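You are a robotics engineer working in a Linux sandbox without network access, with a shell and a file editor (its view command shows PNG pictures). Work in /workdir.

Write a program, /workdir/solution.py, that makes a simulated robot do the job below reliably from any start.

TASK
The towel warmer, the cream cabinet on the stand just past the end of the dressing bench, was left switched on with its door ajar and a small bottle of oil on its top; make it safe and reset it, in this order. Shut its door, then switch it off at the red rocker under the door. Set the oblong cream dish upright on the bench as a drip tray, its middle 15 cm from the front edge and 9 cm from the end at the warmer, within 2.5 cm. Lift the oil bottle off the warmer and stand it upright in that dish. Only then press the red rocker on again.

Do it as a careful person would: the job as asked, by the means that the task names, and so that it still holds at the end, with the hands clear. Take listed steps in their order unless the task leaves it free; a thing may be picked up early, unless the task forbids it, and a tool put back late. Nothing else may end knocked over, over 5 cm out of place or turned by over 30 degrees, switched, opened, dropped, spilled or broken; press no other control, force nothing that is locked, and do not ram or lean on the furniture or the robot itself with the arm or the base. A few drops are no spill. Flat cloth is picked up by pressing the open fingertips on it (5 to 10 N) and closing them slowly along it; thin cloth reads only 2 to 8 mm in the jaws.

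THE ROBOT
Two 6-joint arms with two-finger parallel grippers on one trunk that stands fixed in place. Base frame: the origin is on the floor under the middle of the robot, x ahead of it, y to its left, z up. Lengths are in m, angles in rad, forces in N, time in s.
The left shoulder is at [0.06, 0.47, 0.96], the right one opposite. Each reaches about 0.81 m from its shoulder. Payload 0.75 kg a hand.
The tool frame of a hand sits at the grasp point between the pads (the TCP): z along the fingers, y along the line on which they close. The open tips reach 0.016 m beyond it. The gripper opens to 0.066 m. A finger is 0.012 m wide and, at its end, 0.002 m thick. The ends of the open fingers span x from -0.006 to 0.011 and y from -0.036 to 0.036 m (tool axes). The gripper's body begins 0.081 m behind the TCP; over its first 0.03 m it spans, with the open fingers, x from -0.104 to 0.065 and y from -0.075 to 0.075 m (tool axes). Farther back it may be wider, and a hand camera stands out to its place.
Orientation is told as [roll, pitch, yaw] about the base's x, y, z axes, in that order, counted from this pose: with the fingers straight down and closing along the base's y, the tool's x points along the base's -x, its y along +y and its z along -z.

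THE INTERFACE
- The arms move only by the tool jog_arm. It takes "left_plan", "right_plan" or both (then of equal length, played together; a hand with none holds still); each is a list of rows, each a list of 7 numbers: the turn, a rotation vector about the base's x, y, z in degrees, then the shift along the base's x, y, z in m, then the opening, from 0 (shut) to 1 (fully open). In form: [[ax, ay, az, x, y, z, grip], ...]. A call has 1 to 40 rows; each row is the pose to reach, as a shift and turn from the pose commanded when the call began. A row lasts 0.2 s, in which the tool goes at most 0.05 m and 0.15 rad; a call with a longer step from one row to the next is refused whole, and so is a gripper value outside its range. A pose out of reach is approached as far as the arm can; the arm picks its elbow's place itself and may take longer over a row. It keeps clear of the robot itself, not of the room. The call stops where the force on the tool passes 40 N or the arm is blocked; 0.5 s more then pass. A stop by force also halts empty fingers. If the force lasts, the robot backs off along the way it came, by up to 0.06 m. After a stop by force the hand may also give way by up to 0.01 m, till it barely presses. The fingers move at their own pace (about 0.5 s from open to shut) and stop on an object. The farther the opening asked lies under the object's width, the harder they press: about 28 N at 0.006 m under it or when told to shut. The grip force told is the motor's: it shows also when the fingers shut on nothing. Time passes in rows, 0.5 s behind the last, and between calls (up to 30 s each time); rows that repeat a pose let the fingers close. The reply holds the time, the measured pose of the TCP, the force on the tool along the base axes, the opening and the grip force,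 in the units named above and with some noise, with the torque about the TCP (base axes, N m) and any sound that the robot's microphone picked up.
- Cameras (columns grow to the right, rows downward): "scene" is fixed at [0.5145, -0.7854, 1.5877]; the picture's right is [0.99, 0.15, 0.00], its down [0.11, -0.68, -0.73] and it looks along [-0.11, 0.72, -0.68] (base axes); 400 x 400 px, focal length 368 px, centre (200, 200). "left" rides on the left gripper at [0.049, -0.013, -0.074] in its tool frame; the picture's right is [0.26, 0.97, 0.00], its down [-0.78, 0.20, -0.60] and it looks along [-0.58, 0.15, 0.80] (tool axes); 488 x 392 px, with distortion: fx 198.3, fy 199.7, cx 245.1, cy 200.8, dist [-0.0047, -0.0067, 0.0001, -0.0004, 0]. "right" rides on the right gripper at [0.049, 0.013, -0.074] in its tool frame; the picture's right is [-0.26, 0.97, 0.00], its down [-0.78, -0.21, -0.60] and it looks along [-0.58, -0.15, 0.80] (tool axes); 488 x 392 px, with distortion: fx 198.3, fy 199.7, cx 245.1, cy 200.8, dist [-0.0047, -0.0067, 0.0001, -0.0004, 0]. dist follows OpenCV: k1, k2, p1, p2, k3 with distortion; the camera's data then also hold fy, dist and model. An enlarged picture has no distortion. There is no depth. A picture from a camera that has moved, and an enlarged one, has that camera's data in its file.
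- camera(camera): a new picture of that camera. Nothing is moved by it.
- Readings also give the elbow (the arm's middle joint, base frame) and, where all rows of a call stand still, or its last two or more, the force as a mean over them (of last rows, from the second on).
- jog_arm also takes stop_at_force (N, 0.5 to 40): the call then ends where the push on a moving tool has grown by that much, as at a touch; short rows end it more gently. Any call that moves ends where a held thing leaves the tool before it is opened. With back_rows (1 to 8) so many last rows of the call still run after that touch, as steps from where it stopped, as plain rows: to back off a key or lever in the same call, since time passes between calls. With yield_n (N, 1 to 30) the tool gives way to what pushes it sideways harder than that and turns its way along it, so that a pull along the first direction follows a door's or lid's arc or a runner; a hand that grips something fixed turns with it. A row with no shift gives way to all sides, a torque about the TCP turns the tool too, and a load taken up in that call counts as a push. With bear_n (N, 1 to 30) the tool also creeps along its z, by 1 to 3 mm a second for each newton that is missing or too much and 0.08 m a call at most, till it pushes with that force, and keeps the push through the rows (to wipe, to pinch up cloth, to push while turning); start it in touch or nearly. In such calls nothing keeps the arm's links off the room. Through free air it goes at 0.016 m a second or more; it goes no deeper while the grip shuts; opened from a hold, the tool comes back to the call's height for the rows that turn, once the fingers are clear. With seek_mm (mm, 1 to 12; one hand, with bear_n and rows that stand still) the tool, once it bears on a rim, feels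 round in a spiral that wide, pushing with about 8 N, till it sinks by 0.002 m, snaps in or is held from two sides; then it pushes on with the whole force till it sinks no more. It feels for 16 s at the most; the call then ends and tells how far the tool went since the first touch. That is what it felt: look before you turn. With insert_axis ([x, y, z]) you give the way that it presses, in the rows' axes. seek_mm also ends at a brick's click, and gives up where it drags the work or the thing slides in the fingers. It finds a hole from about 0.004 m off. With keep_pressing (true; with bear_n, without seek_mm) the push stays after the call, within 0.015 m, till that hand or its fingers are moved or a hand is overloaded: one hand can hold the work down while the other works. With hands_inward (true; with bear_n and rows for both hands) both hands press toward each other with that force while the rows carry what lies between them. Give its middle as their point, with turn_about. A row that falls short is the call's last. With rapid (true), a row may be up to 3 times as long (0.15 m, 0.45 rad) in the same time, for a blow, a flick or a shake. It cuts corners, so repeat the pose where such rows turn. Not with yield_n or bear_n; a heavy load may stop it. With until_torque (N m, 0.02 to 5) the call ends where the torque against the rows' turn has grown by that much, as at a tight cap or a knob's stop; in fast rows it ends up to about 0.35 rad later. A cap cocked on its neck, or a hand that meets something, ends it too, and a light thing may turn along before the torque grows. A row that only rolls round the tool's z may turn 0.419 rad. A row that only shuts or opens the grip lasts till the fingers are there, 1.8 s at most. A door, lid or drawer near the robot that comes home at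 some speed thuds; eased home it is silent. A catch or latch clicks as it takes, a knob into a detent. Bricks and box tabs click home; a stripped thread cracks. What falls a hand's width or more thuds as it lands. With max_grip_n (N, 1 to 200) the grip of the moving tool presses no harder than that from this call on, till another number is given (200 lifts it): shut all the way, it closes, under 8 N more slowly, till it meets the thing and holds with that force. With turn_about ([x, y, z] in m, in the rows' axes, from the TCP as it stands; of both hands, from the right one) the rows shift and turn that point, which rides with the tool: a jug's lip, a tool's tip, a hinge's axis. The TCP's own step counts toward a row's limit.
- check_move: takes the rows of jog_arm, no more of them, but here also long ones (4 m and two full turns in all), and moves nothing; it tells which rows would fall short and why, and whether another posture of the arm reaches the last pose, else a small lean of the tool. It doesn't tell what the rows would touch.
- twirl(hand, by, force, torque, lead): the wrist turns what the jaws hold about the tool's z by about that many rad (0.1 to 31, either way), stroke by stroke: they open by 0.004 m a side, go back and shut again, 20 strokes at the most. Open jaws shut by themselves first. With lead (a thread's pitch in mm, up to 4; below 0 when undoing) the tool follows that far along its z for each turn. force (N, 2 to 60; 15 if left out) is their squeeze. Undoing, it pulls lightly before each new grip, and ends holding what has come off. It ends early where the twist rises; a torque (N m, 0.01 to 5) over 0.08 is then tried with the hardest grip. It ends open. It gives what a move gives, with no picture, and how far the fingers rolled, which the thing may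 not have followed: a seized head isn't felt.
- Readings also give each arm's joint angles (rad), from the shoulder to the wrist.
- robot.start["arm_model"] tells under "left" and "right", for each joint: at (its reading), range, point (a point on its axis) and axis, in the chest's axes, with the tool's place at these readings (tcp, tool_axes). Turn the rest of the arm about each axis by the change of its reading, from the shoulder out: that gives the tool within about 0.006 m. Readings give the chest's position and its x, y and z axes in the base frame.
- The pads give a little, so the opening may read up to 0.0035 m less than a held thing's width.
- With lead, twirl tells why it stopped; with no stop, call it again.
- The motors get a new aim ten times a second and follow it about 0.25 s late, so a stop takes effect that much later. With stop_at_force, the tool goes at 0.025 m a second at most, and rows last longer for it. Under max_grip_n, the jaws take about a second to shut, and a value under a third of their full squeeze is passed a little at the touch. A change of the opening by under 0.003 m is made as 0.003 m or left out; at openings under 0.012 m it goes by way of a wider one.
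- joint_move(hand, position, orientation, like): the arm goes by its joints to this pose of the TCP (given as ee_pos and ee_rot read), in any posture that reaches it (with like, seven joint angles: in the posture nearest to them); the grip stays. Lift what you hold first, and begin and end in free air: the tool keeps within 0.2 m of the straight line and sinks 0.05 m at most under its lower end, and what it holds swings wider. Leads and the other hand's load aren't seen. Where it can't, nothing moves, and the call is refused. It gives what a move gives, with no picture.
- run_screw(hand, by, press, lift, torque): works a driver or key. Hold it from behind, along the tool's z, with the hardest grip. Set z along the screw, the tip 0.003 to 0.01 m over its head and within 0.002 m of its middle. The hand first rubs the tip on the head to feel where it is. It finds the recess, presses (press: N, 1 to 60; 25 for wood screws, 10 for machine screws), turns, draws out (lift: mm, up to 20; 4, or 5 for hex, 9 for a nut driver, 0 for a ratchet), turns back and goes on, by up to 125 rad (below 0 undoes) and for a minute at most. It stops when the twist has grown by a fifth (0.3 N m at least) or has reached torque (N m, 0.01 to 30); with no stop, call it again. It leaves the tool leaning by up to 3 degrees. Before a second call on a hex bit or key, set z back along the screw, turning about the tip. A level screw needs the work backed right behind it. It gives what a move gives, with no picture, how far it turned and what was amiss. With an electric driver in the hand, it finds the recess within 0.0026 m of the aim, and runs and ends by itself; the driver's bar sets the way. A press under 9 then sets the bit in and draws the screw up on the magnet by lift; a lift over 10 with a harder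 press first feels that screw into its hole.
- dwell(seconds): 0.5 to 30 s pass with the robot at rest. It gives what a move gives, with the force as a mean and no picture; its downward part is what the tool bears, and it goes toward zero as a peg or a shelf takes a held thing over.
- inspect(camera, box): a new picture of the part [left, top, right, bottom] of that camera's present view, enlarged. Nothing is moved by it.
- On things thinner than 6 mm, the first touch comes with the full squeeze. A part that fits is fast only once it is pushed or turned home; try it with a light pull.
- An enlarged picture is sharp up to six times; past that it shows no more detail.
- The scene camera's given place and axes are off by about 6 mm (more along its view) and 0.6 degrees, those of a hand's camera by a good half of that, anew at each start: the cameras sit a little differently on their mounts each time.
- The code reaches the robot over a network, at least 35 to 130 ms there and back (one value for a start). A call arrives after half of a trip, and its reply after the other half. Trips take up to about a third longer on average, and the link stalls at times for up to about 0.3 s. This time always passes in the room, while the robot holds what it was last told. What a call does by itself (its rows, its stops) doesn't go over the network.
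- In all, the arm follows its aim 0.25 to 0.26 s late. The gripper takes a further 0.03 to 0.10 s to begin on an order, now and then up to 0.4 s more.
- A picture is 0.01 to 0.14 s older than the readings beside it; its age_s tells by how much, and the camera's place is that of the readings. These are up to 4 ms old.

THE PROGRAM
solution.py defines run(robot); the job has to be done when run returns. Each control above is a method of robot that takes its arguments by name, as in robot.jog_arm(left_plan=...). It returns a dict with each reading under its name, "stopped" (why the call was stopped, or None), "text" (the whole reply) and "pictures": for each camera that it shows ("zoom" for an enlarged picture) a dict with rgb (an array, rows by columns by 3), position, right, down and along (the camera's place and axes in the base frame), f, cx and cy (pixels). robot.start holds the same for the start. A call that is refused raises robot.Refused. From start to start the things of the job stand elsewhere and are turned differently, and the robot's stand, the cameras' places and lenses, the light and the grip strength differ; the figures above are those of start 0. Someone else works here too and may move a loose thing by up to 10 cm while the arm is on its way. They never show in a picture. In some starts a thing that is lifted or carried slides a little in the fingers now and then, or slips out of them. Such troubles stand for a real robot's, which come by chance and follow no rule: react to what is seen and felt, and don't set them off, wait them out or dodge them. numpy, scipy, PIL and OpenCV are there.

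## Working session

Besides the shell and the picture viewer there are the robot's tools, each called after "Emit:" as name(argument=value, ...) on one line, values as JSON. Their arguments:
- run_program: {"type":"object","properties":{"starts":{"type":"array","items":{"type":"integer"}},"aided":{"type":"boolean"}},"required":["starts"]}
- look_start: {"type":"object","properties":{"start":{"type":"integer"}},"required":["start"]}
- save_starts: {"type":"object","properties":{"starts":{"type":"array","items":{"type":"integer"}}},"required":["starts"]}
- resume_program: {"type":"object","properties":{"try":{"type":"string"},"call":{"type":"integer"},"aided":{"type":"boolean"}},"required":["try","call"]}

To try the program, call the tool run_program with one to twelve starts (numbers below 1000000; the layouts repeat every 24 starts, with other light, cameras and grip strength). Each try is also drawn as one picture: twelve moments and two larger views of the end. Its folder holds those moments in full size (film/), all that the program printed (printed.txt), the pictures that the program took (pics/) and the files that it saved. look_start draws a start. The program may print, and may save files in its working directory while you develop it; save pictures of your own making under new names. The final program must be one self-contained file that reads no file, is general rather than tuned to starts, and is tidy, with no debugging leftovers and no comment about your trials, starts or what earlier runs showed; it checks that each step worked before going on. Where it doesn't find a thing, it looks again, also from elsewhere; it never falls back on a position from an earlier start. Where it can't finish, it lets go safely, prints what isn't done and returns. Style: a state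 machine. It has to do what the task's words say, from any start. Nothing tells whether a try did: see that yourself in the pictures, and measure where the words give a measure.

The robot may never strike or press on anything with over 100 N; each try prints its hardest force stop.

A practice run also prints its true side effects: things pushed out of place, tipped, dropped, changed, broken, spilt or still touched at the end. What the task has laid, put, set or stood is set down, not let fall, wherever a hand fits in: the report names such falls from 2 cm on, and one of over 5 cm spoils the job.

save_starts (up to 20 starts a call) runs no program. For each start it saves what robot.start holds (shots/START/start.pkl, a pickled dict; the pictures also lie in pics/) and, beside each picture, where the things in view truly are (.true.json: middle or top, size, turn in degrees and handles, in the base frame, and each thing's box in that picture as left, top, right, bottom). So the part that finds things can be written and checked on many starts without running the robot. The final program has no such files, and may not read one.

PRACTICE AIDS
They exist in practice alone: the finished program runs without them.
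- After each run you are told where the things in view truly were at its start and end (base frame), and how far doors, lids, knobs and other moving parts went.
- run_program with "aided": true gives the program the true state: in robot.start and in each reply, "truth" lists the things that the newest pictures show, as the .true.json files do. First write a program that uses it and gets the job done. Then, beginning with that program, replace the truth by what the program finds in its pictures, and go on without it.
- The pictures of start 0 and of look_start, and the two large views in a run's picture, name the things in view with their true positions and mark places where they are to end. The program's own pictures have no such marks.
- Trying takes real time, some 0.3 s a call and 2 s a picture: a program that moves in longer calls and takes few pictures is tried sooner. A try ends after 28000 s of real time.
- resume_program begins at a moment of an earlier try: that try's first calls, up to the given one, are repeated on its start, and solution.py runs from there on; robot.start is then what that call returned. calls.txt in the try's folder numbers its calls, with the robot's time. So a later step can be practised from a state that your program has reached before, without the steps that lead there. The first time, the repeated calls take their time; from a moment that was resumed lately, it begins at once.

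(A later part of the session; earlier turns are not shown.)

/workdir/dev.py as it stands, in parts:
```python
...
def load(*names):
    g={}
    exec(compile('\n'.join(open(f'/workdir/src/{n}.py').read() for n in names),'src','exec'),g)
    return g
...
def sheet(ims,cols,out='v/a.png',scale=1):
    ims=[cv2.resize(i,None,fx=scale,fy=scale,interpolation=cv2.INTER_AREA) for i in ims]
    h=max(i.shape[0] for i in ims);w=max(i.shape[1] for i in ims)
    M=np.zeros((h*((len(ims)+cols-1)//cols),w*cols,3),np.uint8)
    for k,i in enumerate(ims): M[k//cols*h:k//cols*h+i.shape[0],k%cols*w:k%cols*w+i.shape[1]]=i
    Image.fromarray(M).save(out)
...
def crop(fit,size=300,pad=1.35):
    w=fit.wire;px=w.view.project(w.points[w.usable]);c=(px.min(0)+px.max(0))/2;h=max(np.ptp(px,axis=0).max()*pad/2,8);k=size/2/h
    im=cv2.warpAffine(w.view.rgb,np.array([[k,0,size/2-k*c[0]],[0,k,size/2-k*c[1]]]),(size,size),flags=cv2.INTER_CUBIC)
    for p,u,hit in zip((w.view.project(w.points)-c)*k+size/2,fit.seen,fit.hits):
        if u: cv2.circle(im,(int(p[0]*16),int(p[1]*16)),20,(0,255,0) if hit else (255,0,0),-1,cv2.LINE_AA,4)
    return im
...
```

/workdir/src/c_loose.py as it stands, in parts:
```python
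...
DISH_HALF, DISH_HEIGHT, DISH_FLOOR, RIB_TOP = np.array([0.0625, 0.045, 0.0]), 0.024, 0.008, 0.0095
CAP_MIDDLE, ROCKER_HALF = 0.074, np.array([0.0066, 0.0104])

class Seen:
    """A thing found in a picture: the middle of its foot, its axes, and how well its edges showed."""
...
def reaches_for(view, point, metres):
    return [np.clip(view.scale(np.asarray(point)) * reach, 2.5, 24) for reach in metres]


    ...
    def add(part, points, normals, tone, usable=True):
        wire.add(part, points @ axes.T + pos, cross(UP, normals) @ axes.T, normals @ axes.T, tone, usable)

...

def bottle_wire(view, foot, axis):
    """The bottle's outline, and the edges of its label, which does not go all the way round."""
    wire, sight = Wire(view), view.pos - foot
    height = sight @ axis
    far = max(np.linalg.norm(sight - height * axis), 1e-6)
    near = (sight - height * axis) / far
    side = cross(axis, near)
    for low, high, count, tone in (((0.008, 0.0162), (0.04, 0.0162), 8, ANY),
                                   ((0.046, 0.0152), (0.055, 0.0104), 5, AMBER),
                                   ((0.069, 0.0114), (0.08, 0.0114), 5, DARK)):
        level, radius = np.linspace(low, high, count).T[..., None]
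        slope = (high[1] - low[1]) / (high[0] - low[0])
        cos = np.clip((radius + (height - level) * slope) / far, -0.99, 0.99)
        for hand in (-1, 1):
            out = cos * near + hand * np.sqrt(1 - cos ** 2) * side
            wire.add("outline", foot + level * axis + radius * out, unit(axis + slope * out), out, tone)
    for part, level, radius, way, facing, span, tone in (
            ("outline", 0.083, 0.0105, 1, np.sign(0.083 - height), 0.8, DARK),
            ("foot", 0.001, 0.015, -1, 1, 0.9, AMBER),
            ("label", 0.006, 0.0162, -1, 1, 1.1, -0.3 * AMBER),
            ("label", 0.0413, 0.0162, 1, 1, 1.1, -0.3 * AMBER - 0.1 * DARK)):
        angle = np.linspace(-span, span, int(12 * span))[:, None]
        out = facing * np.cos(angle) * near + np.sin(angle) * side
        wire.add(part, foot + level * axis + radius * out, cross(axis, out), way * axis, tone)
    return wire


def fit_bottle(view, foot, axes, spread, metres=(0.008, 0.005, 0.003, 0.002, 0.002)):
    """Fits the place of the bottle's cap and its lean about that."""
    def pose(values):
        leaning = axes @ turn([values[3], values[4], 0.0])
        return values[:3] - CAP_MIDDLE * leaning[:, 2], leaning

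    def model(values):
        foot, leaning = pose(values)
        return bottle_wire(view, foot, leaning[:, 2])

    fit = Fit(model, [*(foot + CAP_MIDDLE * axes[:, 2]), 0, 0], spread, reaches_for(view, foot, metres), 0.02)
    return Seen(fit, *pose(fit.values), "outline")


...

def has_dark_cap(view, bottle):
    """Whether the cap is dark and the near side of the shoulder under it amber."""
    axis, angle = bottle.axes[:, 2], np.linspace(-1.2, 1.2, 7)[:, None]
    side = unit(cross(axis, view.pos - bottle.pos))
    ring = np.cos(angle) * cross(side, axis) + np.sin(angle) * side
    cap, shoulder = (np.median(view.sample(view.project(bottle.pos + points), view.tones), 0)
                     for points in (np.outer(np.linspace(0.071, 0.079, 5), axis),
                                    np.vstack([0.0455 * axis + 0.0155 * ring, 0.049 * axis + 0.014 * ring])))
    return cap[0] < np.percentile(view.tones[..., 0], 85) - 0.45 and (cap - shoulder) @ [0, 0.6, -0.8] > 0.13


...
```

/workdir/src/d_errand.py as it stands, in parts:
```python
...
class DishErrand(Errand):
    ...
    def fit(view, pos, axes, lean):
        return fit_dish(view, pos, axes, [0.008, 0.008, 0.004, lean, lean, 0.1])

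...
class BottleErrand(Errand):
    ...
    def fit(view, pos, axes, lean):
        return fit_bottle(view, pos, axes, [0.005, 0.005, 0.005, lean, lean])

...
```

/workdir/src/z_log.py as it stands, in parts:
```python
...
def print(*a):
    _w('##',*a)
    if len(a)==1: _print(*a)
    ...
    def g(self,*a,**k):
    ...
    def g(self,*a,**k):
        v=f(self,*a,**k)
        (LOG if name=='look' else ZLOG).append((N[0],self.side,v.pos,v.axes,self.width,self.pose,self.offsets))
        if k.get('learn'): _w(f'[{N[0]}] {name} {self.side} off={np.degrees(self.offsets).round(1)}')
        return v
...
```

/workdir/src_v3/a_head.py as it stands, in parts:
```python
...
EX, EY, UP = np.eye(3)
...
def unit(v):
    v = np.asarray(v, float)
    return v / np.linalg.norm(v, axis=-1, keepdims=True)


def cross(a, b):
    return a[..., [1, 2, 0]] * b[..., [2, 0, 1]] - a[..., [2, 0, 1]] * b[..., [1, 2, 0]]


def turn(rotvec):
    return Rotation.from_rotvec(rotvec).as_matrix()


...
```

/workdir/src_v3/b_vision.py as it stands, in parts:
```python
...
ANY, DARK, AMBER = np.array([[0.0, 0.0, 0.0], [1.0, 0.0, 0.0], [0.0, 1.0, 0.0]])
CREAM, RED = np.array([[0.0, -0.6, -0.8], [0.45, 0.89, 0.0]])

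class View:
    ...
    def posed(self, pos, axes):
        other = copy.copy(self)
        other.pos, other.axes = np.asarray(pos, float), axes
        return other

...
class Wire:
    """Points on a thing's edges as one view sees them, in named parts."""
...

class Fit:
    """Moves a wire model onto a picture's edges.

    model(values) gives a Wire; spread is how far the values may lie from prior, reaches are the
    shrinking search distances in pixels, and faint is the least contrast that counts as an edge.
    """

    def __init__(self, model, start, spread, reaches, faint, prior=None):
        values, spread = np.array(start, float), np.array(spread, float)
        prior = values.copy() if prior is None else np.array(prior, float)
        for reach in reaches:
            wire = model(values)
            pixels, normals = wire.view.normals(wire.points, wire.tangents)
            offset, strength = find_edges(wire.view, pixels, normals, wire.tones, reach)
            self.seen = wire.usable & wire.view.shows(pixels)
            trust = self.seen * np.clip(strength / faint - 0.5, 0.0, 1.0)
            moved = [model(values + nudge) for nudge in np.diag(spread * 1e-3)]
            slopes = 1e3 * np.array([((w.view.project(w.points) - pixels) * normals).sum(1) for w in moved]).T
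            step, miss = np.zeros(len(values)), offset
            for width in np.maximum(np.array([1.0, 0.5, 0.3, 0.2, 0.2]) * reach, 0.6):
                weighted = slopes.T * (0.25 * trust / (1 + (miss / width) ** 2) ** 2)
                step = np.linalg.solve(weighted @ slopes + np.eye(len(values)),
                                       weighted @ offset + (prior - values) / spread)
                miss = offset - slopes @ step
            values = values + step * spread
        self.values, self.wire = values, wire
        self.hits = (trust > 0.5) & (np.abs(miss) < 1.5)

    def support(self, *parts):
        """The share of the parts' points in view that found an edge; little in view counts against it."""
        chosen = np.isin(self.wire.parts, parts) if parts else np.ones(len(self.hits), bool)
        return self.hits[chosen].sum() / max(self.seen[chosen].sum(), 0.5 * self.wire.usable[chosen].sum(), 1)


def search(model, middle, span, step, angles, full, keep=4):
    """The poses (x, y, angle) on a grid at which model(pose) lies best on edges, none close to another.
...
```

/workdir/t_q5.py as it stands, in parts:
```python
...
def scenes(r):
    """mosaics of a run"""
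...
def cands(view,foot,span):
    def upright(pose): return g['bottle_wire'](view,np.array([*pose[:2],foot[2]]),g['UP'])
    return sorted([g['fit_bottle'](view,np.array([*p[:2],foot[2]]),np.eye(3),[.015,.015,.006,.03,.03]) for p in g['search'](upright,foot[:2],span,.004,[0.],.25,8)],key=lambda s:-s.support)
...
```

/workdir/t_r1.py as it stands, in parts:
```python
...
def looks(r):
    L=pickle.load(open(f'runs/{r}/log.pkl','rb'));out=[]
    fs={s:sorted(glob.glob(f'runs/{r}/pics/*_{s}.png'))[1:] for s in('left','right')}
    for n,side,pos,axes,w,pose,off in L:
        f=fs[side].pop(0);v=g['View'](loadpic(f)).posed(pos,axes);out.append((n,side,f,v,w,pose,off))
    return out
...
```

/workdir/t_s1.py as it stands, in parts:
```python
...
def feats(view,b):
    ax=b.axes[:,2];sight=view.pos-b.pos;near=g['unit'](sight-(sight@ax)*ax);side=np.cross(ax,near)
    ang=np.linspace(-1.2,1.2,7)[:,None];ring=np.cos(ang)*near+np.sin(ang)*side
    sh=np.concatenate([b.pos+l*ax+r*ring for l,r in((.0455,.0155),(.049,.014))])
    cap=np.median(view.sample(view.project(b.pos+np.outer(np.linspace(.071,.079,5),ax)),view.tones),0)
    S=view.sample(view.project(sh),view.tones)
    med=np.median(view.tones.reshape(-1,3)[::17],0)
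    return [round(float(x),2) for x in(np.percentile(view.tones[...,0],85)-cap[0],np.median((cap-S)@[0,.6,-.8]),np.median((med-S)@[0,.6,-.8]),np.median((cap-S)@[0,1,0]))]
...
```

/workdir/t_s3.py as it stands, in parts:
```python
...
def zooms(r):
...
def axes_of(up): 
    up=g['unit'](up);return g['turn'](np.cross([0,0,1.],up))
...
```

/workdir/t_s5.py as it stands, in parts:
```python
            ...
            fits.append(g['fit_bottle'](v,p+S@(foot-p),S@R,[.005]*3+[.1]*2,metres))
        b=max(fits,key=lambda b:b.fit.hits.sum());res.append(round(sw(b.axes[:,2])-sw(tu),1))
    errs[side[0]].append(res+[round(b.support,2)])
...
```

```bash
cd /workdir && grep -v "_play" runs/019_start34/log.txt | awk '/===== stand/{f=1} f' | cut -c1-170 | tail -n +40 | grep -v " l " | head -50; cat > t_s6.py <<'E'
from t_s1 import *
ims=[]
for r in ('019_start32','019_start34','019_start40'):
    room,S=scenes(r);foot=g['place'](room.corner,(.15,-.09,.8595))
    for n,v in S[5:7]:
        print(r,n)
        for c in cands(v,foot,.04)[:3]: print('   ',c.pos,round(c.support,2),c.fit.hits.sum(),np.degrees(c.axes[:2,2]).round(1),feats(v,c))
        b=g['find_bottle'](v,foot,.04);print('  found',b and (b.pos,round(b.support,2),np.degrees(b.axes[:2,2]).round(1)))
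        c=b or cands(v,foot,.04)[0]
        ims.append(crop(c.fit,300,1.6));c.fit.seen[:]=False;ims.append(crop(c.fit,300,1.6))
sheet(ims,4)
E
python t_s6.py
```

```text
      truth bottle [0.504, -0.18, 0.915] 1
      truth lid [0.504, -0.179, 0.949] 1
[182] t=209.1 r glide p=[ 0.5063 -0.1776  0.9524] err=[0.1 0.3 1. ] rot=0.3 w=0.0221 F=[3.4, 1.8, 6.9] 
      truth bottle [0.504, -0.18, 0.914] 1
[183] hold bottle d=[1.2 0.3 0.5] turn=[-0.2 -0.1  0.2] up=[ 0.    -0.004  1.   ] foot=[ 0.5031 -0.1789  0.8755]  0.55
      truth bottle [0.504, -0.18, 0.909] 1
      truth lid [0.504, -0.179, 0.943] 1
[184] t=210.5 r glide p=[ 0.5065 -0.1774  0.9462] err=[-0.3 -0.  -0.3] rot=0.3 w=0.0221 F=[3.7, 1.7, 7.3] 
      truth bottle [0.505, -0.18, 0.906] 1
      truth lid [0.505, -0.179, 0.941] 1
      truth bottle [0.505, -0.18, 0.905] 1
      truth lid [0.505, -0.179, 0.94] 1
      truth bottle [0.505, -0.181, 0.903] 1
      truth lid [0.505, -0.18, 0.938] 1
      truth bottle [0.505, -0.18, 0.901] 1
      truth lid [0.505, -0.18, 0.936] 1
      truth bottle [0.505, -0.18, 0.9] 1
      truth lid [0.505, -0.18, 0.934] 1
      truth bottle [0.505, -0.18, 0.899] 1
      truth lid [0.506, -0.179, 0.934] 1
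      truth bottle [0.506, -0.18, 0.899] 1
      truth bottle [0.506, -0.179, 0.899] 1
[192] t=216.9 r feel p=[ 0.5086 -0.1772  0.9368] err=[ 1.8  0.2 25.3] rot=0.9 w=0.0221 F=[4.1, 3.1, 11.9] 
[193] hold bottle d=[-0.   0.4 -0.4] turn=[-0.2  0.4  0.1] up=[-0.008 -0.004  1.   ] foot=[ 0.5062 -0.1783  0.8603]  0.56
      truth bottle [0.507, -0.179, 0.899] 1
## touch [ 0.5062 -0.1783  0.8603] [ 0.5036 -0.179   0.8503] 0.8382352941176471 [0.0026 0.0007 0.0005]
      truth bottle [0.501, -0.179, 0.898] 15
      truth lid [0.492, -0.179, 0.931] 15
[195] t=219.9 r grip p=[ 0.5065 -0.1782  0.9298]  w=0.0661 F=[-0.9, 0.9, 4.8] 
[196] t=221.9 r glide p=[ 0.4727 -0.2008  0.9881] err=[ 0.3 -0.4  1.4] rot=0.7 w=0.0661 F=[15.9, 10.5, -0.8] 
===== take_stock
[197] t=224.7 r glide p=[ 0.2624 -0.3398  1.1612] err=[ 1.3 -1.   1.3] rot=0.9 w=0.0661 F=[0.7, -0.5, -9.4] 
## stock [ 0.5005 -0.1775  0.8479] [ 0.0006  0.0047 -0.0021] 0.7647058823529411 [ 0.4935 -0.1806  0.8599] 0.6666666666666666 0.023443078284750847
===== switch_on
[207] look left off=[ 0.1 -0.1 -0.1 -1.   0.1 -0.7]
[209] look left off=[ 0.1 -0.1 -0.1 -1.   0.1 -0.7]
## rocker [0.4712 0.129  0.8359] False
      truth switch [0.478, 0.13, 0.834] -6.5
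      truth switch [0.478, 0.13, 0.834] 7.0
## tip [0.0032 0.0049 0.0021]
## rocker [0.4733 0.1296 0.8355] True
===== look_over
===== clear_hands
## done
019_start32 218
    [ 0.6026 -0.084   0.8594] 0.64 39 [-0.5  0.2] [0.89, 0.28, 0.22, 0.11]
    [ 0.603  -0.0833  0.8583] 0.64 38 [-0.5  0.2] [0.89, 0.28, 0.22, 0.11]
    [ 0.5945 -0.1034  0.8595] 0.53 28 [0. 0.] [0.71, -0.04, 0.17, -0.05]
  found (array([ 0.5898, -0.0849,  0.8592]), np.float64(0.71), array([9.5, 1.2]))
019_start32 253
    [ 0.6048 -0.0891  0.8587] 0.47 24 [-0.1  0. ] [0.29, 0.18, 0.22, 0.09]
    [ 0.5912 -0.0911  0.8594] 0.47 21 [-0.3  0.2] [0.28, 0.05, 0.07, 0.05]
    [ 0.5887 -0.1173  0.8594] 0.44 20 [-0.  0.] [0.71, -0.22, 0.05, -0.1]
  found None
019_start34 227
    [ 0.4928 -0.1806  0.8599] 0.71 34 [-0.5 -0.1] [0.79, 0.3, 0.2, 0.13]
    [ 0.5052 -0.1876  0.8592] 0.58 28 [-0.1 -0.2] [0.84, -0.11, -0.02, -0.08]
    [ 0.5089 -0.1969  0.8595] 0.44 20 [0.1 0. ] [0.66, -0.18, -0.03, -0.11]
  found (array([ 0.4934, -0.1803,  0.8598]), np.float64(0.67), array([-1.4, -0.4]))
019_start34 266
    [ 0.4925 -0.1806  0.8598] 0.62 30 [-0.5 -0.1] [0.8, 0.28, 0.19, 0.13]
    [ 0.5093 -0.1968  0.8593] 0.49 23 [ 0. -0.] [0.64, -0.2, -0.03, -0.1]
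    [ 0.4963 -0.1928  0.8596] 0.4 18 [0.4 0.2] [0.88, 0.04, 0.01, -0.01]
  found (array([ 0.5069, -0.178 ,  0.861 ]), np.float64(0.71), array([-11.7,  -1.7]))
019_start40 217
    [ 0.6082 -0.1092  0.8594] 0.44 20 [ 0. -0.] [0.62, -0.16, 0.0, -0.12]
    [ 0.5992 -0.0806  0.8593] 0.36 26 [-0.  -0.1] [0.79, 0.28, 0.22, 0.12]
    [ 0.599  -0.0792  0.8578] 0.36 26 [-0. -0.] [0.78, 0.28, 0.22, 0.12]
  found (array([ 0.6076, -0.0816,  0.8597]), np.float64(0.93), array([-9.1, -0.1]))
019_start40 265
    [ 0.5969 -0.079   0.8586] 0.89 50 [-0.4 -0.3] [0.78, 0.28, 0.21, 0.12]
    [ 0.5964 -0.0776  0.857 ] 0.89 50 [-0.4 -0.2] [0.78, 0.28, 0.21, 0.12]
    [ 0.5973 -0.0806  0.8602] 0.87 49 [-0.4 -0.4] [0.78, 0.28, 0.21, 0.12]
  found (array([ 0.597 , -0.0789,  0.8587]), np.float64(0.89), array([-0.6, -0.6]))
```

View /workdir/v/a.png

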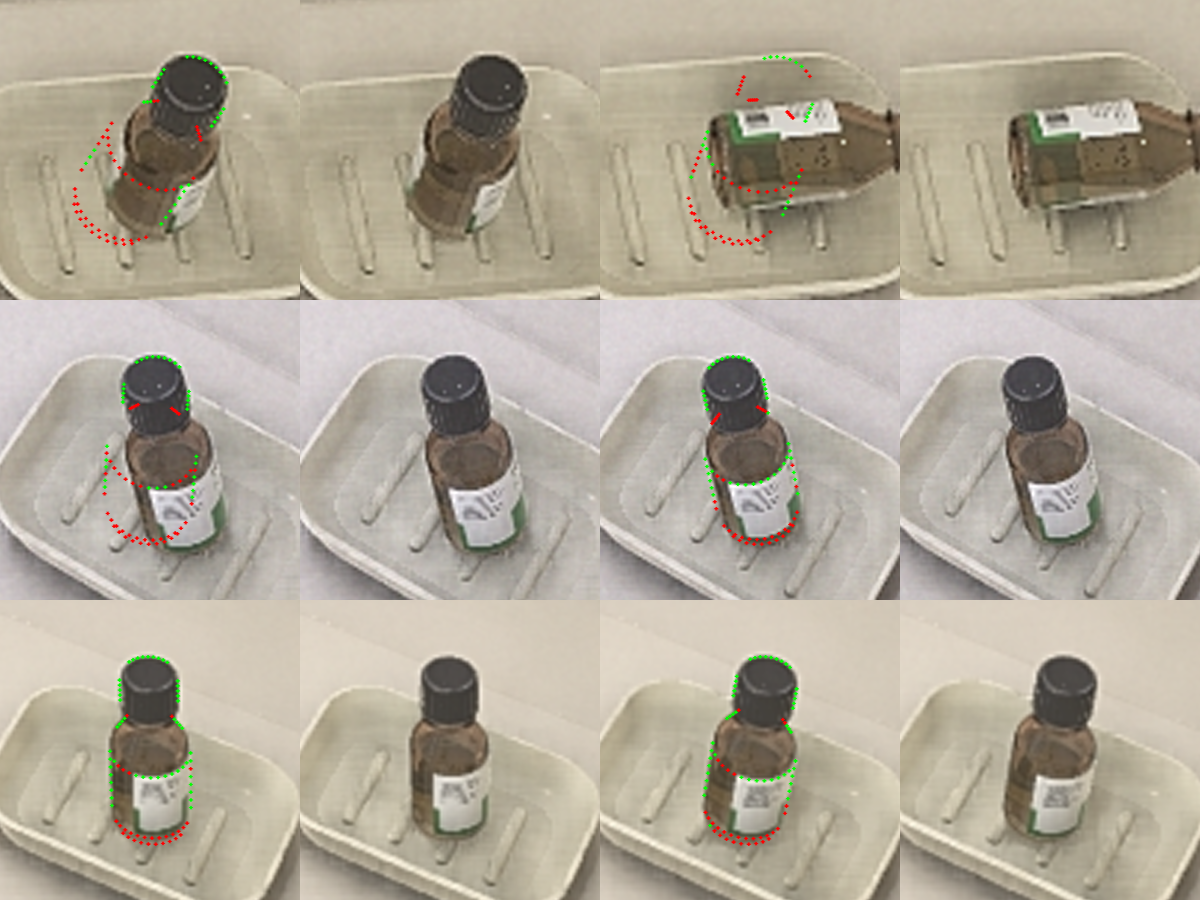

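```bash
cd /workdir && cat > mkset.py <<'E'
from t_q5 import *
import re,os
from multiprocessing import Pool
def pack(v): return dict(rgb=v.rgb,pos=v.pos,axes=v.axes,focal=v.focal,centre=v.centre,radial=v.radial,masked=v.masked)
def job(r):
    out=f'set/{r}.pkl'
    if os.path.exists(out): return
    room,S=scenes(r);T={};recs=[];cur=None;hand={}
    def close():
        if cur in('survey','shut_door','take_stock','look_over'): recs.append((cur,dict(T)))
    for l in open(f'runs/{r}/log.txt'):
        m=re.match(r'\s+truth (bottle|lid|p dish) \[(.*)\] (\d+)',l)
        if m and not(m[1]=='lid' and 0): T[m[1]]=(np.array(eval(m[2])),int(m[3]))
        if l.startswith('====='): close();cur=l.split()[1]
        m=re.match(r'\[(\d+)\] (sight|follow) bottle \(array\(\[([^\]]*)\]',l)
        if m: hand[int(m[1])]=(m[2],np.array([float(x) for x in m[3].split(',')]),dict(T))
    close()
    assert len(recs)==len(S),(r,len(recs),len(S))
    sc=[(n,st,t,pack(v)) for (st,t),(n,v) in zip(recs,S)]
    hs=[]
    for n,side,f,v,w,(p,A),off in looks(r):
        if n in hand:
            t=v.posed((v.pos-p)@A,A.T@v.axes);g['hide_fingers'](t,w);v.masked=t.masked
            hs.append((n,side,*hand[n],pack(v)))
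    pickle.dump(dict(warmer=room.warmer,corner=room.corner,scenes=sc,hands=hs),open(out,'wb'))
if __name__=='__main__':
    os.makedirs('set',exist_ok=True);cv2.setNumThreads(1)
    Pool(2).map(job,[os.path.basename(d) for p in sys.argv[1:] for d in sorted(glob.glob(f'runs/{p}_*'))],1)
E
time python mkset.py 015 017 018 019; ls set | wc -l; du -sh set; df -h . | tail -1
```

```text
34
753M	set
/dev/vda        252G  3.4G   78G   5% /
real	0m57.946s
user	1m44.794s
sys	0m2.712s
```

```bash
cd /workdir && python - <<'E'
p='src/c_loose.py';s=open(p).read()
a=s.index('def bottle_wire');b=s.index('def has_dark_cap')
s=s[:a]+'''def bottle_wire(view, foot, axis):
    """The bottle's outline, and the edges of its label, which does not go all the way round."""
    wire, sight = Wire(view), view.pos - foot
    height = sight @ axis
    far = max(np.linalg.norm(sight - height * axis), 1e-6)
    near = (sight - height * axis) / far
    side = cross(axis, near)
    # Stretches of the profile from one (level, radius, slope) to another.
    for low, high, count, tone in (((0.008, 0.0162, 0.0), (0.04, 0.0162, 0.0), 8, ANY),
                                   ((0.0435, 0.016, -0.1), (0.045, 0.0156, -0.36), 3, GLASS),
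                                   ((0.047, 0.0147, -0.53), (0.055, 0.0104, -0.53), 4, GLASS),
                                   ((0.069, 0.0114, 0.0), (0.08, 0.0114, 0.0), 5, DARK)):
        level, radius, slope = np.linspace(low, high, count).T[..., None]
        cos = (radius + (height - level) * slope) / far
        for hand in (-1, 1):
            out = np.clip(cos, -0.99, 0.99) * near + hand * np.sqrt(np.maximum(1 - cos ** 2, 0.02)) * side
            past_cap = radius * out + (far * near - radius * out) * (0.07 - level) / np.maximum(height - level, 0.03)
            clear = (np.linalg.norm(past_cap, axis=1) > 0.0135) | (tone is not GLASS)
            wire.add("outline", foot + level * axis + radius * out, unit(axis + slope * out), out, tone,
                     clear & (np.abs(cos[:, 0]) < 0.95))
    for part, level, radius, way, facing, span, tone in (
            ("outline", 0.083, 0.0105, 1, np.sign(0.083 - height), 0.8, DARK),
            ("foot", 0.001, 0.015, -1, 1, 0.9, GLASS),
            ("label", 0.006, 0.0162, -1, 1, 1.1, -0.3 * AMBER),
            ("label", 0.0413, 0.0162, 1, 1, 1.1, -0.3 * AMBER - 0.1 * DARK)):
        angle = np.linspace(-span, span, int(12 * span))[:, None]
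        out = facing * np.cos(angle) * near + np.sin(angle) * side
        wire.add(part, foot + level * axis + radius * out, cross(axis, out), way * axis, tone)
    return wire


def fit_bottle(view, foot, axes, spread, metres=(0.008, 0.005, 0.003, 0.002, 0.002)):
    """Fits the place of the bottle's cap and its lean about that."""
    def pose(values):
        leaning = axes @ turn([values[3], values[4], 0.0])
        return values[:3] - CAP_MIDDLE * leaning[:, 2], leaning

    def model(values):
        foot, leaning = pose(values)
        return bottle_wire(view, foot, leaning[:, 2])

    fit = Fit(model, [*(foot + CAP_MIDDLE * axes[:, 2]), 0, 0], spread, reaches_for(view, foot, metres), FB)
    return Seen(fit, *pose(fit.values), "outline")


def find_bottle(view, foot, span):
    """The bottle standing, if aslant, at the height of foot within span of it, or None."""
    def upright(pose):
        return bottle_wire(view, np.array([*pose[:2], foot[2]]), UP)

    found = []
    for pose in search(upright, foot[:2], span, 0.004, [0.0], 0.25, 8):
        seen = fit_bottle(view, np.array([*pose[:2], foot[2]]), np.eye(3), [0.015, 0.015, 0.006, 0.05, 0.05])
        cap = seen.pos + CAP_MIDDLE * seen.axes[:, 2]
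        if has_dark_cap(view, seen) and all(np.linalg.norm(other.fit.values[:3] - cap) > 0.004 for other in found):
            found += [fit_bottle(view, cap - CAP_MIDDLE * axes[:, 2], axes, [0.008, 0.008, 0.005, 0.05, 0.05])
                      for axes in turn(np.outer(np.arange(-3, 4) * 0.09, EY))]
    found = [seen for seen in found if seen.support > 0.65 and has_dark_cap(view, seen)]
    return max(found, key=lambda seen: seen.fit.merit, default=None)


'''+s[b:]
s=s.replace("CAP_MIDDLE, ROCKER_HALF","FB = 0.02\nCAP_MIDDLE, ROCKER_HALF",1)
open(p,'w').write(s)
p='src/b_vision.py';s=open(p).read()
s=s.replace('CREAM, RED = np.array([[0.0, -0.6, -0.8], [0.45, 0.89, 0.0]])','CREAM, RED, GLASS = np.array([[0.0, -0.6, -0.8], [0.45, 0.89, 0.0], [0.15, 1.0, 0.0]])')
s=s.replace('''        self.hits = (trust > 0.5) & (np.abs(miss) < 1.5)
''','''        self.hits = (trust > 0.5) & (np.abs(miss) < 1.5)
        self.merit = self.hits @ np.minimum(strength / (MF * faint), 1.0)
''').replace('class Fit:','MF = 4\nclass Fit:')
open(p,'w').write(s)
E
cat > ev.py <<'E'
from dev import *
import sys,time
from multiprocessing import Pool
g=load('a_head','b_vision','c_things','c_loose','d_arm')
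def unpack(d):
    v=g['View'](dict(rgb=d['rgb'],position=d['pos'],right=d['axes'][:,0],down=d['axes'][:,1],along=d['axes'][:,2],f=d['focal'][0],fy=d['focal'][1],cx=d['centre'][0]+.5,cy=d['centre'][1]+.5,dist=d['radial']))
    v.masked=d['masked'];return v
def tr(T):
    c,tilt=T['bottle'];ax=np.array([0,0,1.])
    if tilt>3 and 'lid' in T: ax=g['unit'](T['lid'][0]-c)
    return c-.04*ax,ax,tilt
def job(a):
    f,opts=a
    for o in opts: exec(o,g)
    D=pickle.load(open(f,'rb'));out=[];last=None
    for n,st,T,d in D['scenes'][1:]:
        if 'bottle' not in T: continue
        foot,ax,tilt=tr(T)
        if last is not None and np.linalg.norm(last-foot)<.001 and foot[2]>1: continue
        last=foot
        if tilt>40: continue
        v=unpack(d);lev=1.14 if foot[2]>1 else .8 if foot[2]<.83 else .8595
        b=g['find_bottle'](v,np.array([foot[0]+.011,foot[1]-.007,lev]),.03)
        out.append((f[4:-4],n,lev,tilt,None if b is None else (b.pos-foot,np.degrees(b.axes[:2,2]-ax[:2]),b.support,b.fit.merit,b.fit.support('foot'),crop(b.fit,200,1.5))))
    return out
if __name__=='__main__':
    cv2.setNumThreads(1);t0=time.time()
    R=sum(Pool(2).map(job,[(f,sys.argv[1:]) for f in sorted(glob.glob('set/*.pkl'))],1),[]);ims=[]
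    for lev in(1.14,.8,.8595):
        ok=[r for r in R if r[2]==lev and r[4]];print(lev,'n',len(ok),'missed',[r[:2] for r in R if r[2]==lev and not r[4]])
        L=np.array([r[4][1] for r in ok]);S=np.array([r[4][2:5] for r in ok])
        print('  lean err max',np.abs(L).max(0).round(1),'sd',L.std(0).round(1),'support min/mean',S.min(0).round(2),S.mean(0).round(2),'pos max',np.abs([r[4][0] for r in ok]).max(0))
        for r in ok:
            if abs(r[4][1]).max()>3.5: print('   bad',r[:4],r[4][:5])
        ims+=[r[4][5] for r in sorted(ok,key=lambda r:r[4][3])[:8]]
    sheet(ims,8);print(time.time()-t0)
E
python ev.py
```

```text
1.14 n 34 missed []
  lean err max [3.9 1. ] sd [1.8 0.4] support min/mean [ 0.88 46.43  0.9 ] [ 0.95 51.54  0.99] pos max [0.0062 0.0126 0.0074]
   bad ('018_start14', 33, 1.14, 0) (array([ 0.0031,  0.0071, -0.0052]), array([-3.8795,  0.1827]), np.float64(0.8775510204081632), np.float64(46.43165894970298), np.float64(0.9))
0.8 n 34 missed []
  lean err max [3.2 1.9] sd [1.3 0.5] support min/mean [ 0.88 39.88  0.  ] [ 0.96 46.16  0.41] pos max [0.0048 0.0063 0.0033]
0.8595 n 47 missed []
  lean err max [11.7  1.2] sd [3.2 0.5] support min/mean [ 0.92 39.99  0.  ] [ 0.98 46.97  0.44] pos max [0.0109 0.0069 0.003 ]
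   bad ('015_start13', 222, 0.8595, 10) (array([-0.01  ,  0.0028,  0.0018]), array([ 9.3349, -1.1637]), np.float64(0.9183673469387755), np.float64(50.266231772489846), np.float64(0.8))
   bad ('015_start13', 270, 0.8595, 10) (array([-0.0081,  0.0038, -0.0009]), array([ 9.876 , -0.8662]), np.float64(0.9183673469387755), np.float64(50.45715211657807), np.float64(0.8))
   bad ('015_start6', 224, 0.8595, 8) (array([-0.0082,  0.0044,  0.0021]), array([ 8.3163, -0.36  ]), np.float64(1.0), np.float64(49.37755960226059), np.float64(0.5))
   bad ('015_start9', 221, 0.8595, 13) (array([-0.0109, -0.0015,  0.003 ]), array([11.7444, -0.6727]), np.float64(1.0), np.float64(54.8961888672784), np.float64(0.8))
50.35629725456238
```

View /workdir/v/a.png

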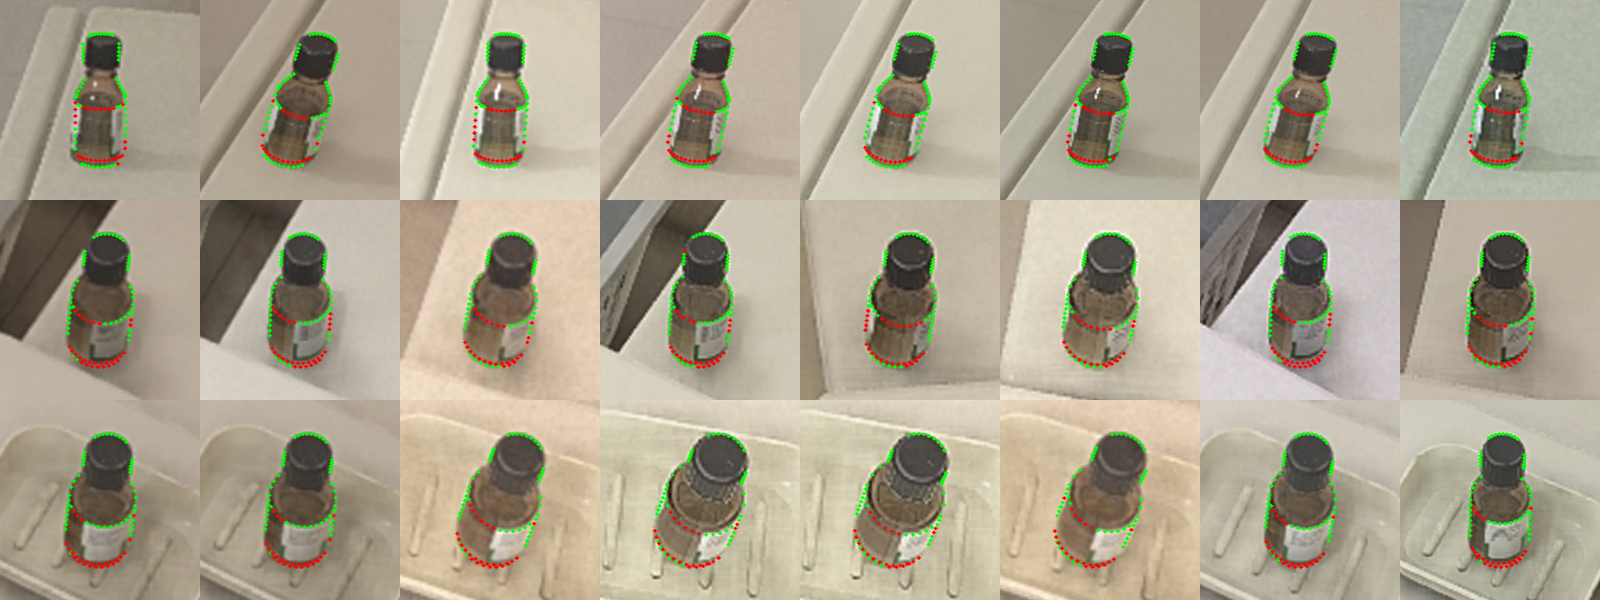

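```bash
cd /workdir && cat > ev2.py <<'E'
from ev import *
def job2(f):
    D=pickle.load(open(f,'rb'));out=[];w=D['warmer']
    for n,side,kind,pos,T,d in D['hands']:
        if f[4:-4]=='019_start32' and n>190: continue
        v=unpack(d)
        if kind=='sight':
            b=g['find_bottle'](v,pos+[.01,-.01,0],.04);out.append(('sight'+side,f[4:-4],n,b and b.support,b and np.degrees(b.tilt),b and np.linalg.norm((b.pos-pos)[:2])))
            for dz in(-.055,.055):
                cap=pos+[0,0,.074];q=v.pos+(cap-v.pos)*((cap[2]+dz-v.pos[2])/(cap[2]-v.pos[2]))-[0,0,.074]
                if side=='right':
                    b=g['find_bottle'](v,q,.04);out.append(('wronglevel',f[4:-4],n,b and b.support,b and np.degrees(b.tilt),0))
        else:
            b=g['fit_bottle'](v,pos+[.002,-.002,0],np.eye(3),[.005]*3+[.01]*2);out.append(('follow'+side,f[4:-4],n,b.support,np.degrees(b.tilt),np.linalg.norm(b.pos-pos)))
    for n,st,T,d in D['scenes'][3:]:
        if 'bottle' not in T: continue
        foot,ax,tilt=tr(T);v=unpack(d)
        if .83<foot[2]<1 and tilt<40:
            b=g['find_bottle'](v,np.array([foot[0],foot[1],.8595]),.03);out.append(('up' if tilt<4 else 'lean',f[4:-4],n,b.support,np.degrees(b.tilt),0))
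            for nm,ft,span in(('top',g['place'](w,(.15,-.2,1.14)),(.16,.22)),('stand',g['place'](w,(.005,-.48,.8)),(.12,.06))):
              if st=='take_stock':
                b=g['find_bottle'](v,ft,span);out.append(('empty'+nm,f[4:-4],n,b and b.support,b and np.degrees(b.tilt),b and g['unplace'](w,b.pos)[1]))
    return out
if __name__=='__main__':
    cv2.setNumThreads(1);t0=time.time()
    R=sum(Pool(2).map(job2,sorted(glob.glob('set/*.pkl')),1),[])
    for k in sorted({r[0] for r in R}):
        a=[r for r in R if r[0]==k];ok=np.array([r[3:] for r in a if r[3] is not None]).reshape(-1,3)
        print(k,len(a),'found',len(ok),*( ['min',ok.min(0).round(3),'med',np.median(ok,0).round(3),'max',ok.max(0).round(3)] if len(ok) else []))
    print(time.time()-t0)
E
python ev2.py; sed -i 's/b=max(fits,key=lambda b:b.fit.hits.sum())/b=max(fits,key=lambda b:b.fit.merit)/; s/for metres in .*:/for metres in ((0.008,0.005,0.003,0.002,0.002),):/' t_s5.py; python t_s5.py
```

```text
emptystand 36 found 0
emptytop 36 found 0
followleft 105 found 105 min [0.875 0.013 0.   ] med [0.978 0.082 0.   ] max [1.    0.332 0.003]
followright 107 found 107 min [0.571 0.017 0.   ] med [0.939 0.07  0.   ] max [1.    0.168 0.005]
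lean 7 found 7 min [0.918 8.351 0.   ] med [0.977 9.433 0.   ] max [ 1.    14.791  0.   ]
sightleft 35 found 35 min [0.918 0.092 0.   ] med [0.98  0.618 0.001] max [1.    3.659 0.02 ]
sightright 37 found 37 min [0.837 0.018 0.   ] med [0.939 1.92  0.001] max [ 0.98  15.247  0.012]
up 40 found 40 min [0.923 0.139 0.   ] med [0.978 1.248 0.   ] max [1.    2.748 0.   ]
wronglevel 74 found 13 min [0.651 1.035 0.   ] med [0.694 4.588 0.   ] max [ 0.796 14.994  0.   ]
95.49332022666931
(0.008, 0.005, 0.003, 0.002, 0.002) l [-0.5 -0.5 -0.6  0.9] [1.7 1.8 1.7 0.1] [3.9 3.9 3.8 1. ] 0.75 0.2546176930778047
(0.008, 0.005, 0.003, 0.002, 0.002) r [-0.6 -0.5 -0.7  0.8] [1.1 0.7 1.  0.1] [5.9  2.   5.5  0.95] 0.49 0.25462009050907236
```

```bash
cd /workdir && cat > ev3.py <<'E'
import t_s3,os
from ev import *
from t_s3 import zooms,axes_of
from mkset import pack
def load_holds(r):
    f=f'hset/{r}.pkl'
    if not os.path.exists(f):
        pickle.dump([(n,side,pack(v),*rest) for n,side,v,*rest in zooms(r) if side=='right'],open(f,'wb'))
    return pickle.load(open(f,'rb'))
def job3(a):
    r,opts=a;out=[]
    for o in opts: exec(o,g)
    for n,side,d,(p,A),up,foot,trb,lid,dish in load_holds(r):
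        v=unpack(d);tu=g['unit'](lid-trb[0]);R=axes_of(up)
        if trb[1]<=1: tu=np.array([0,0,1.])
        sw=lambda u:np.degrees(np.cross([0,0,1.],u)@A[:,1])
        S0=g['turn'](np.radians(sw(tu)-sw(up))*A[:,1]);fits=[]
        for a in (0,.09,-.09,.18,-.18,.3,-.3):
            S=g['turn'](a*A[:,1])@S0
            fits.append(g['fit_bottle'](v,p+S@(foot-p),S@R,[.005]*3+[.1]*2))
        b=max(fits,key=lambda b:b.fit.merit);c=max(fits,key=lambda b:b.fit.hits.sum())
        out.append((r,n,sw(b.axes[:,2])-sw(tu),sw(c.axes[:,2])-sw(tu),b.support,c.support,dw(b.fit)))
    return out
if __name__=='__main__':
    os.makedirs('hset',exist_ok=True);cv2.setNumThreads(1)
    rs=[os.path.basename(d) for p in('017','018','019') for d in sorted(glob.glob(f'runs/{p}_*'))]
    R=sum(Pool(2).map(job3,[(r,sys.argv[1:]) for r in rs],1),[]);E=np.array([r[2:6] for r in R])
    print(len(R),'mean',E.mean(0),'sd',E.std(0),'n>3',(abs(E[:,:2])>3).sum(0),'min sup',E[:,2:].min(0))
    bad=sorted(R,key=lambda r:-abs(r[2]))[:8];print([(r[0],r[1],round(r[2],1),round(r[3],1)) for r in bad]);sheet([r[6] for r in bad],4,scale=.8)
E
time python ev3.py
```

```text
209 mean [-0.1635 -0.1311  0.84    0.8376] sd [0.899  0.5824 0.0816 0.083 ] n>3 [3 0] min sup [0.4872 0.4615]
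[('018_start22', 201, np.float64(-6.0), np.float64(-0.1)), ('017_start19', 169, np.float64(-5.9), np.float64(-0.2)), ('018_start22', 198, np.float64(-5.5), np.float64(-0.5)), ('019_start40', 172, np.float64(2.4), np.float64(2.4)), ('017_start13', 275, np.float64(-2.0), np.float64(-2.0)), ('017_start13', 261, np.float64(-1.8), np.float64(-1.8)), ('017_start19', 187, np.float64(-1.7), np.float64(-1.9)), ('017_start8', 224, np.float64(1.5), np.float64(1.3))]
real	0m38.974s
user	1m11.329s
sys	0m1.382s
```

View /workdir/v/a.png

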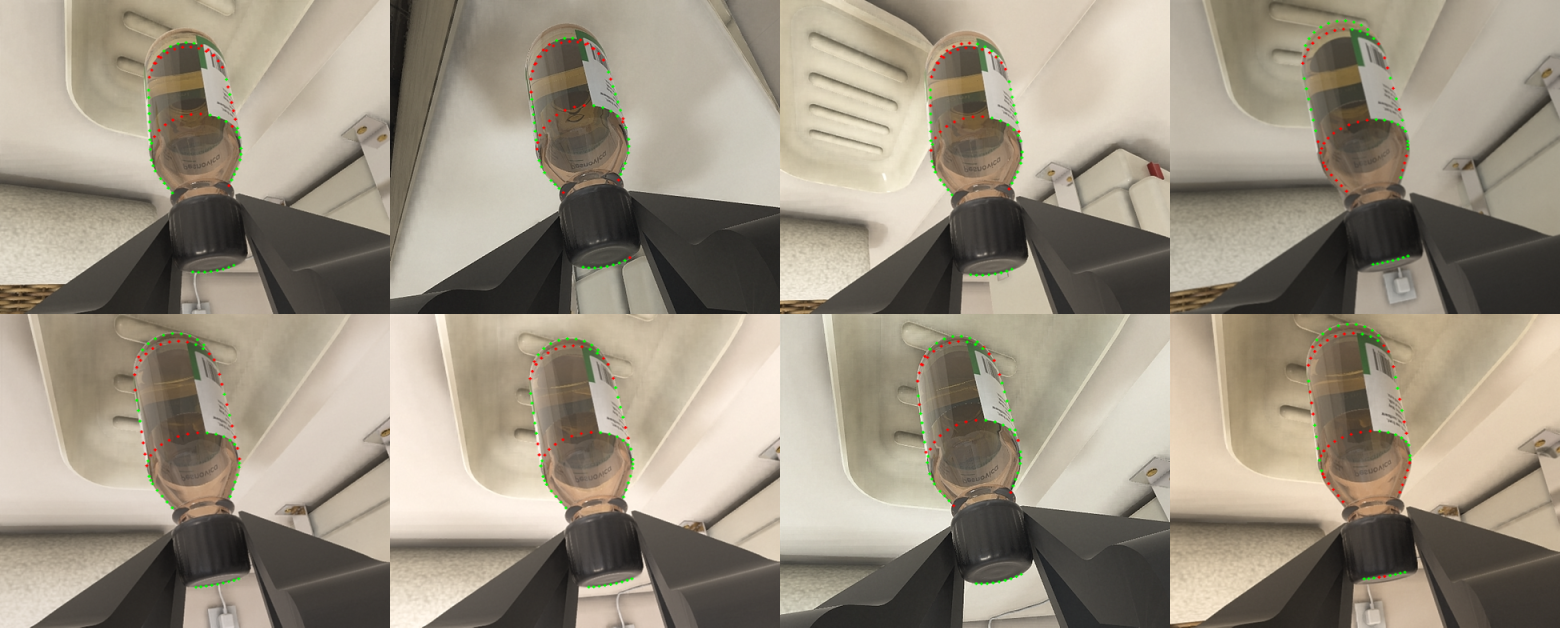

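```bash
cd /workdir && sed -i 's/("foot", 0.001, 0.015, -1, 1, 0.9, GLASS)/("foot", 0.001, 0.015, -1, 1, 0.9, AMBER)/' src/c_loose.py && python ev3.py && python ev.py | grep -v "015_" && python ev.py "MF=1e-6" | grep -v "015_"
```

```text
209 mean [-0.402  -0.1047  0.8454  0.839 ] sd [1.6048 0.5943 0.0796 0.0808] n>3 [11  0] min sup [0.5128 0.5128]
[('018_start11', 217, np.float64(-11.1), np.float64(-0.0)), ('017_start4', 226, np.float64(-8.3), np.float64(-1.1)), ('019_start29', 202, np.float64(-7.2), np.float64(-0.5)), ('018_start5', 195, np.float64(-6.9), np.float64(-0.3)), ('018_start11', 192, np.float64(-6.4), np.float64(-0.5)), ('018_start5', 206, np.float64(-6.2), np.float64(0.2)), ('019_start31', 223, np.float64(-6.2), np.float64(0.3)), ('017_start0', 179, np.float64(-5.2), np.float64(0.3))]
1.14 n 34 missed []
  lean err max [4.  1.1] sd [1.7 0.4] support min/mean [ 0.86 43.08  0.4 ] [ 0.95 47.83  0.86] pos max [0.0057 0.0126 0.0067]
   bad ('018_start14', 33, 1.14, 0) (array([ 0.0033,  0.0071, -0.0052]), array([-3.9781,  0.188 ]), np.float64(0.8775510204081632), np.float64(43.08030720055103), np.float64(0.7))
   bad ('018_start16', 37, 1.14, 0) (array([ 0.0026,  0.003 , -0.0001]), array([-3.5008,  0.2707]), np.float64(0.8979591836734694), np.float64(47.68781387899071), np.float64(0.8))
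   bad ('019_start31', 36, 1.14, 0) (array([ 0.003 ,  0.0087, -0.0032]), array([-3.8611, -0.0042]), np.float64(0.8571428571428571), np.float64(43.321844439953566), np.float64(0.6))
0.8 n 34 missed []
  lean err max [3.5 1.7] sd [1.2 0.5] support min/mean [ 0.88 37.13  0.  ] [ 0.95 44.55  0.16] pos max [0.0046 0.0068 0.0035]
   bad ('017_start13', 226, 0.8, 0) (array([-0.0031,  0.0011, -0.0008]), array([3.5155, 0.9409]), np.float64(0.9333333333333333), np.float64(41.57781182648614), np.float64(0.0))
0.8595 n 47 missed []
  lean err max [11.8  1.5] sd [3.2 0.5] support min/mean [ 0.9  37.71  0.  ] [ 0.97 45.19  0.18] pos max [0.0109 0.0081 0.0039]
   bad ('017_start13', 315, 0.8595, 0) (array([ 0.0025,  0.0042, -0.0003]), array([-3.8707, -1.5425]), np.float64(0.9512195121951219), np.float64(40.921606592833996), np.float64(0.0))
52.52356934547424
1.14 n 34 missed []
  lean err max [3.6 1.6] sd [1.4 0.4] support min/mean [ 0.88 54.    0.4 ] [ 0.95 62.38  0.86] pos max [0.0057 0.0126 0.006 ]
   bad ('018_start14', 33, 1.14, 0) (array([-0.0028, -0.0041, -0.0009]), array([ 3.6258, -0.1355]), np.float64(0.8979591836734694), np.float64(56.0), np.float64(0.7))
   bad ('018_start16', 37, 1.14, 0) (array([ 0.0026,  0.003 , -0.0001]), array([-3.5008,  0.2707]), np.float64(0.8979591836734694), np.float64(58.0), np.float64(0.8))
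0.8 n 34 missed []
  lean err max [3.8 1.7] sd [1.4 0.4] support min/mean [ 0.88 43.    0.  ] [ 0.95 52.76  0.18] pos max [0.0052 0.0068 0.0035]
   bad ('018_start14', 168, 0.8, 0) (array([ 0.0029, -0.0067, -0.0005]), array([-3.821 ,  0.1923]), np.float64(0.9387755102040817), np.float64(52.0), np.float64(0.0))
   bad ('019_start29', 186, 0.8, 0) (array([-0.0052,  0.0029, -0.0004]), array([ 3.6406, -1.0116]), np.float64(0.8888888888888888), np.float64(52.0), np.float64(0.3))
0.8595 n 47 missed []
  lean err max [11.8  1.2] sd [3.2 0.4] support min/mean [ 0.9 44.   0. ] [ 0.97 54.04  0.19] pos max [0.0109 0.0081 0.0039]
52.960378885269165
```

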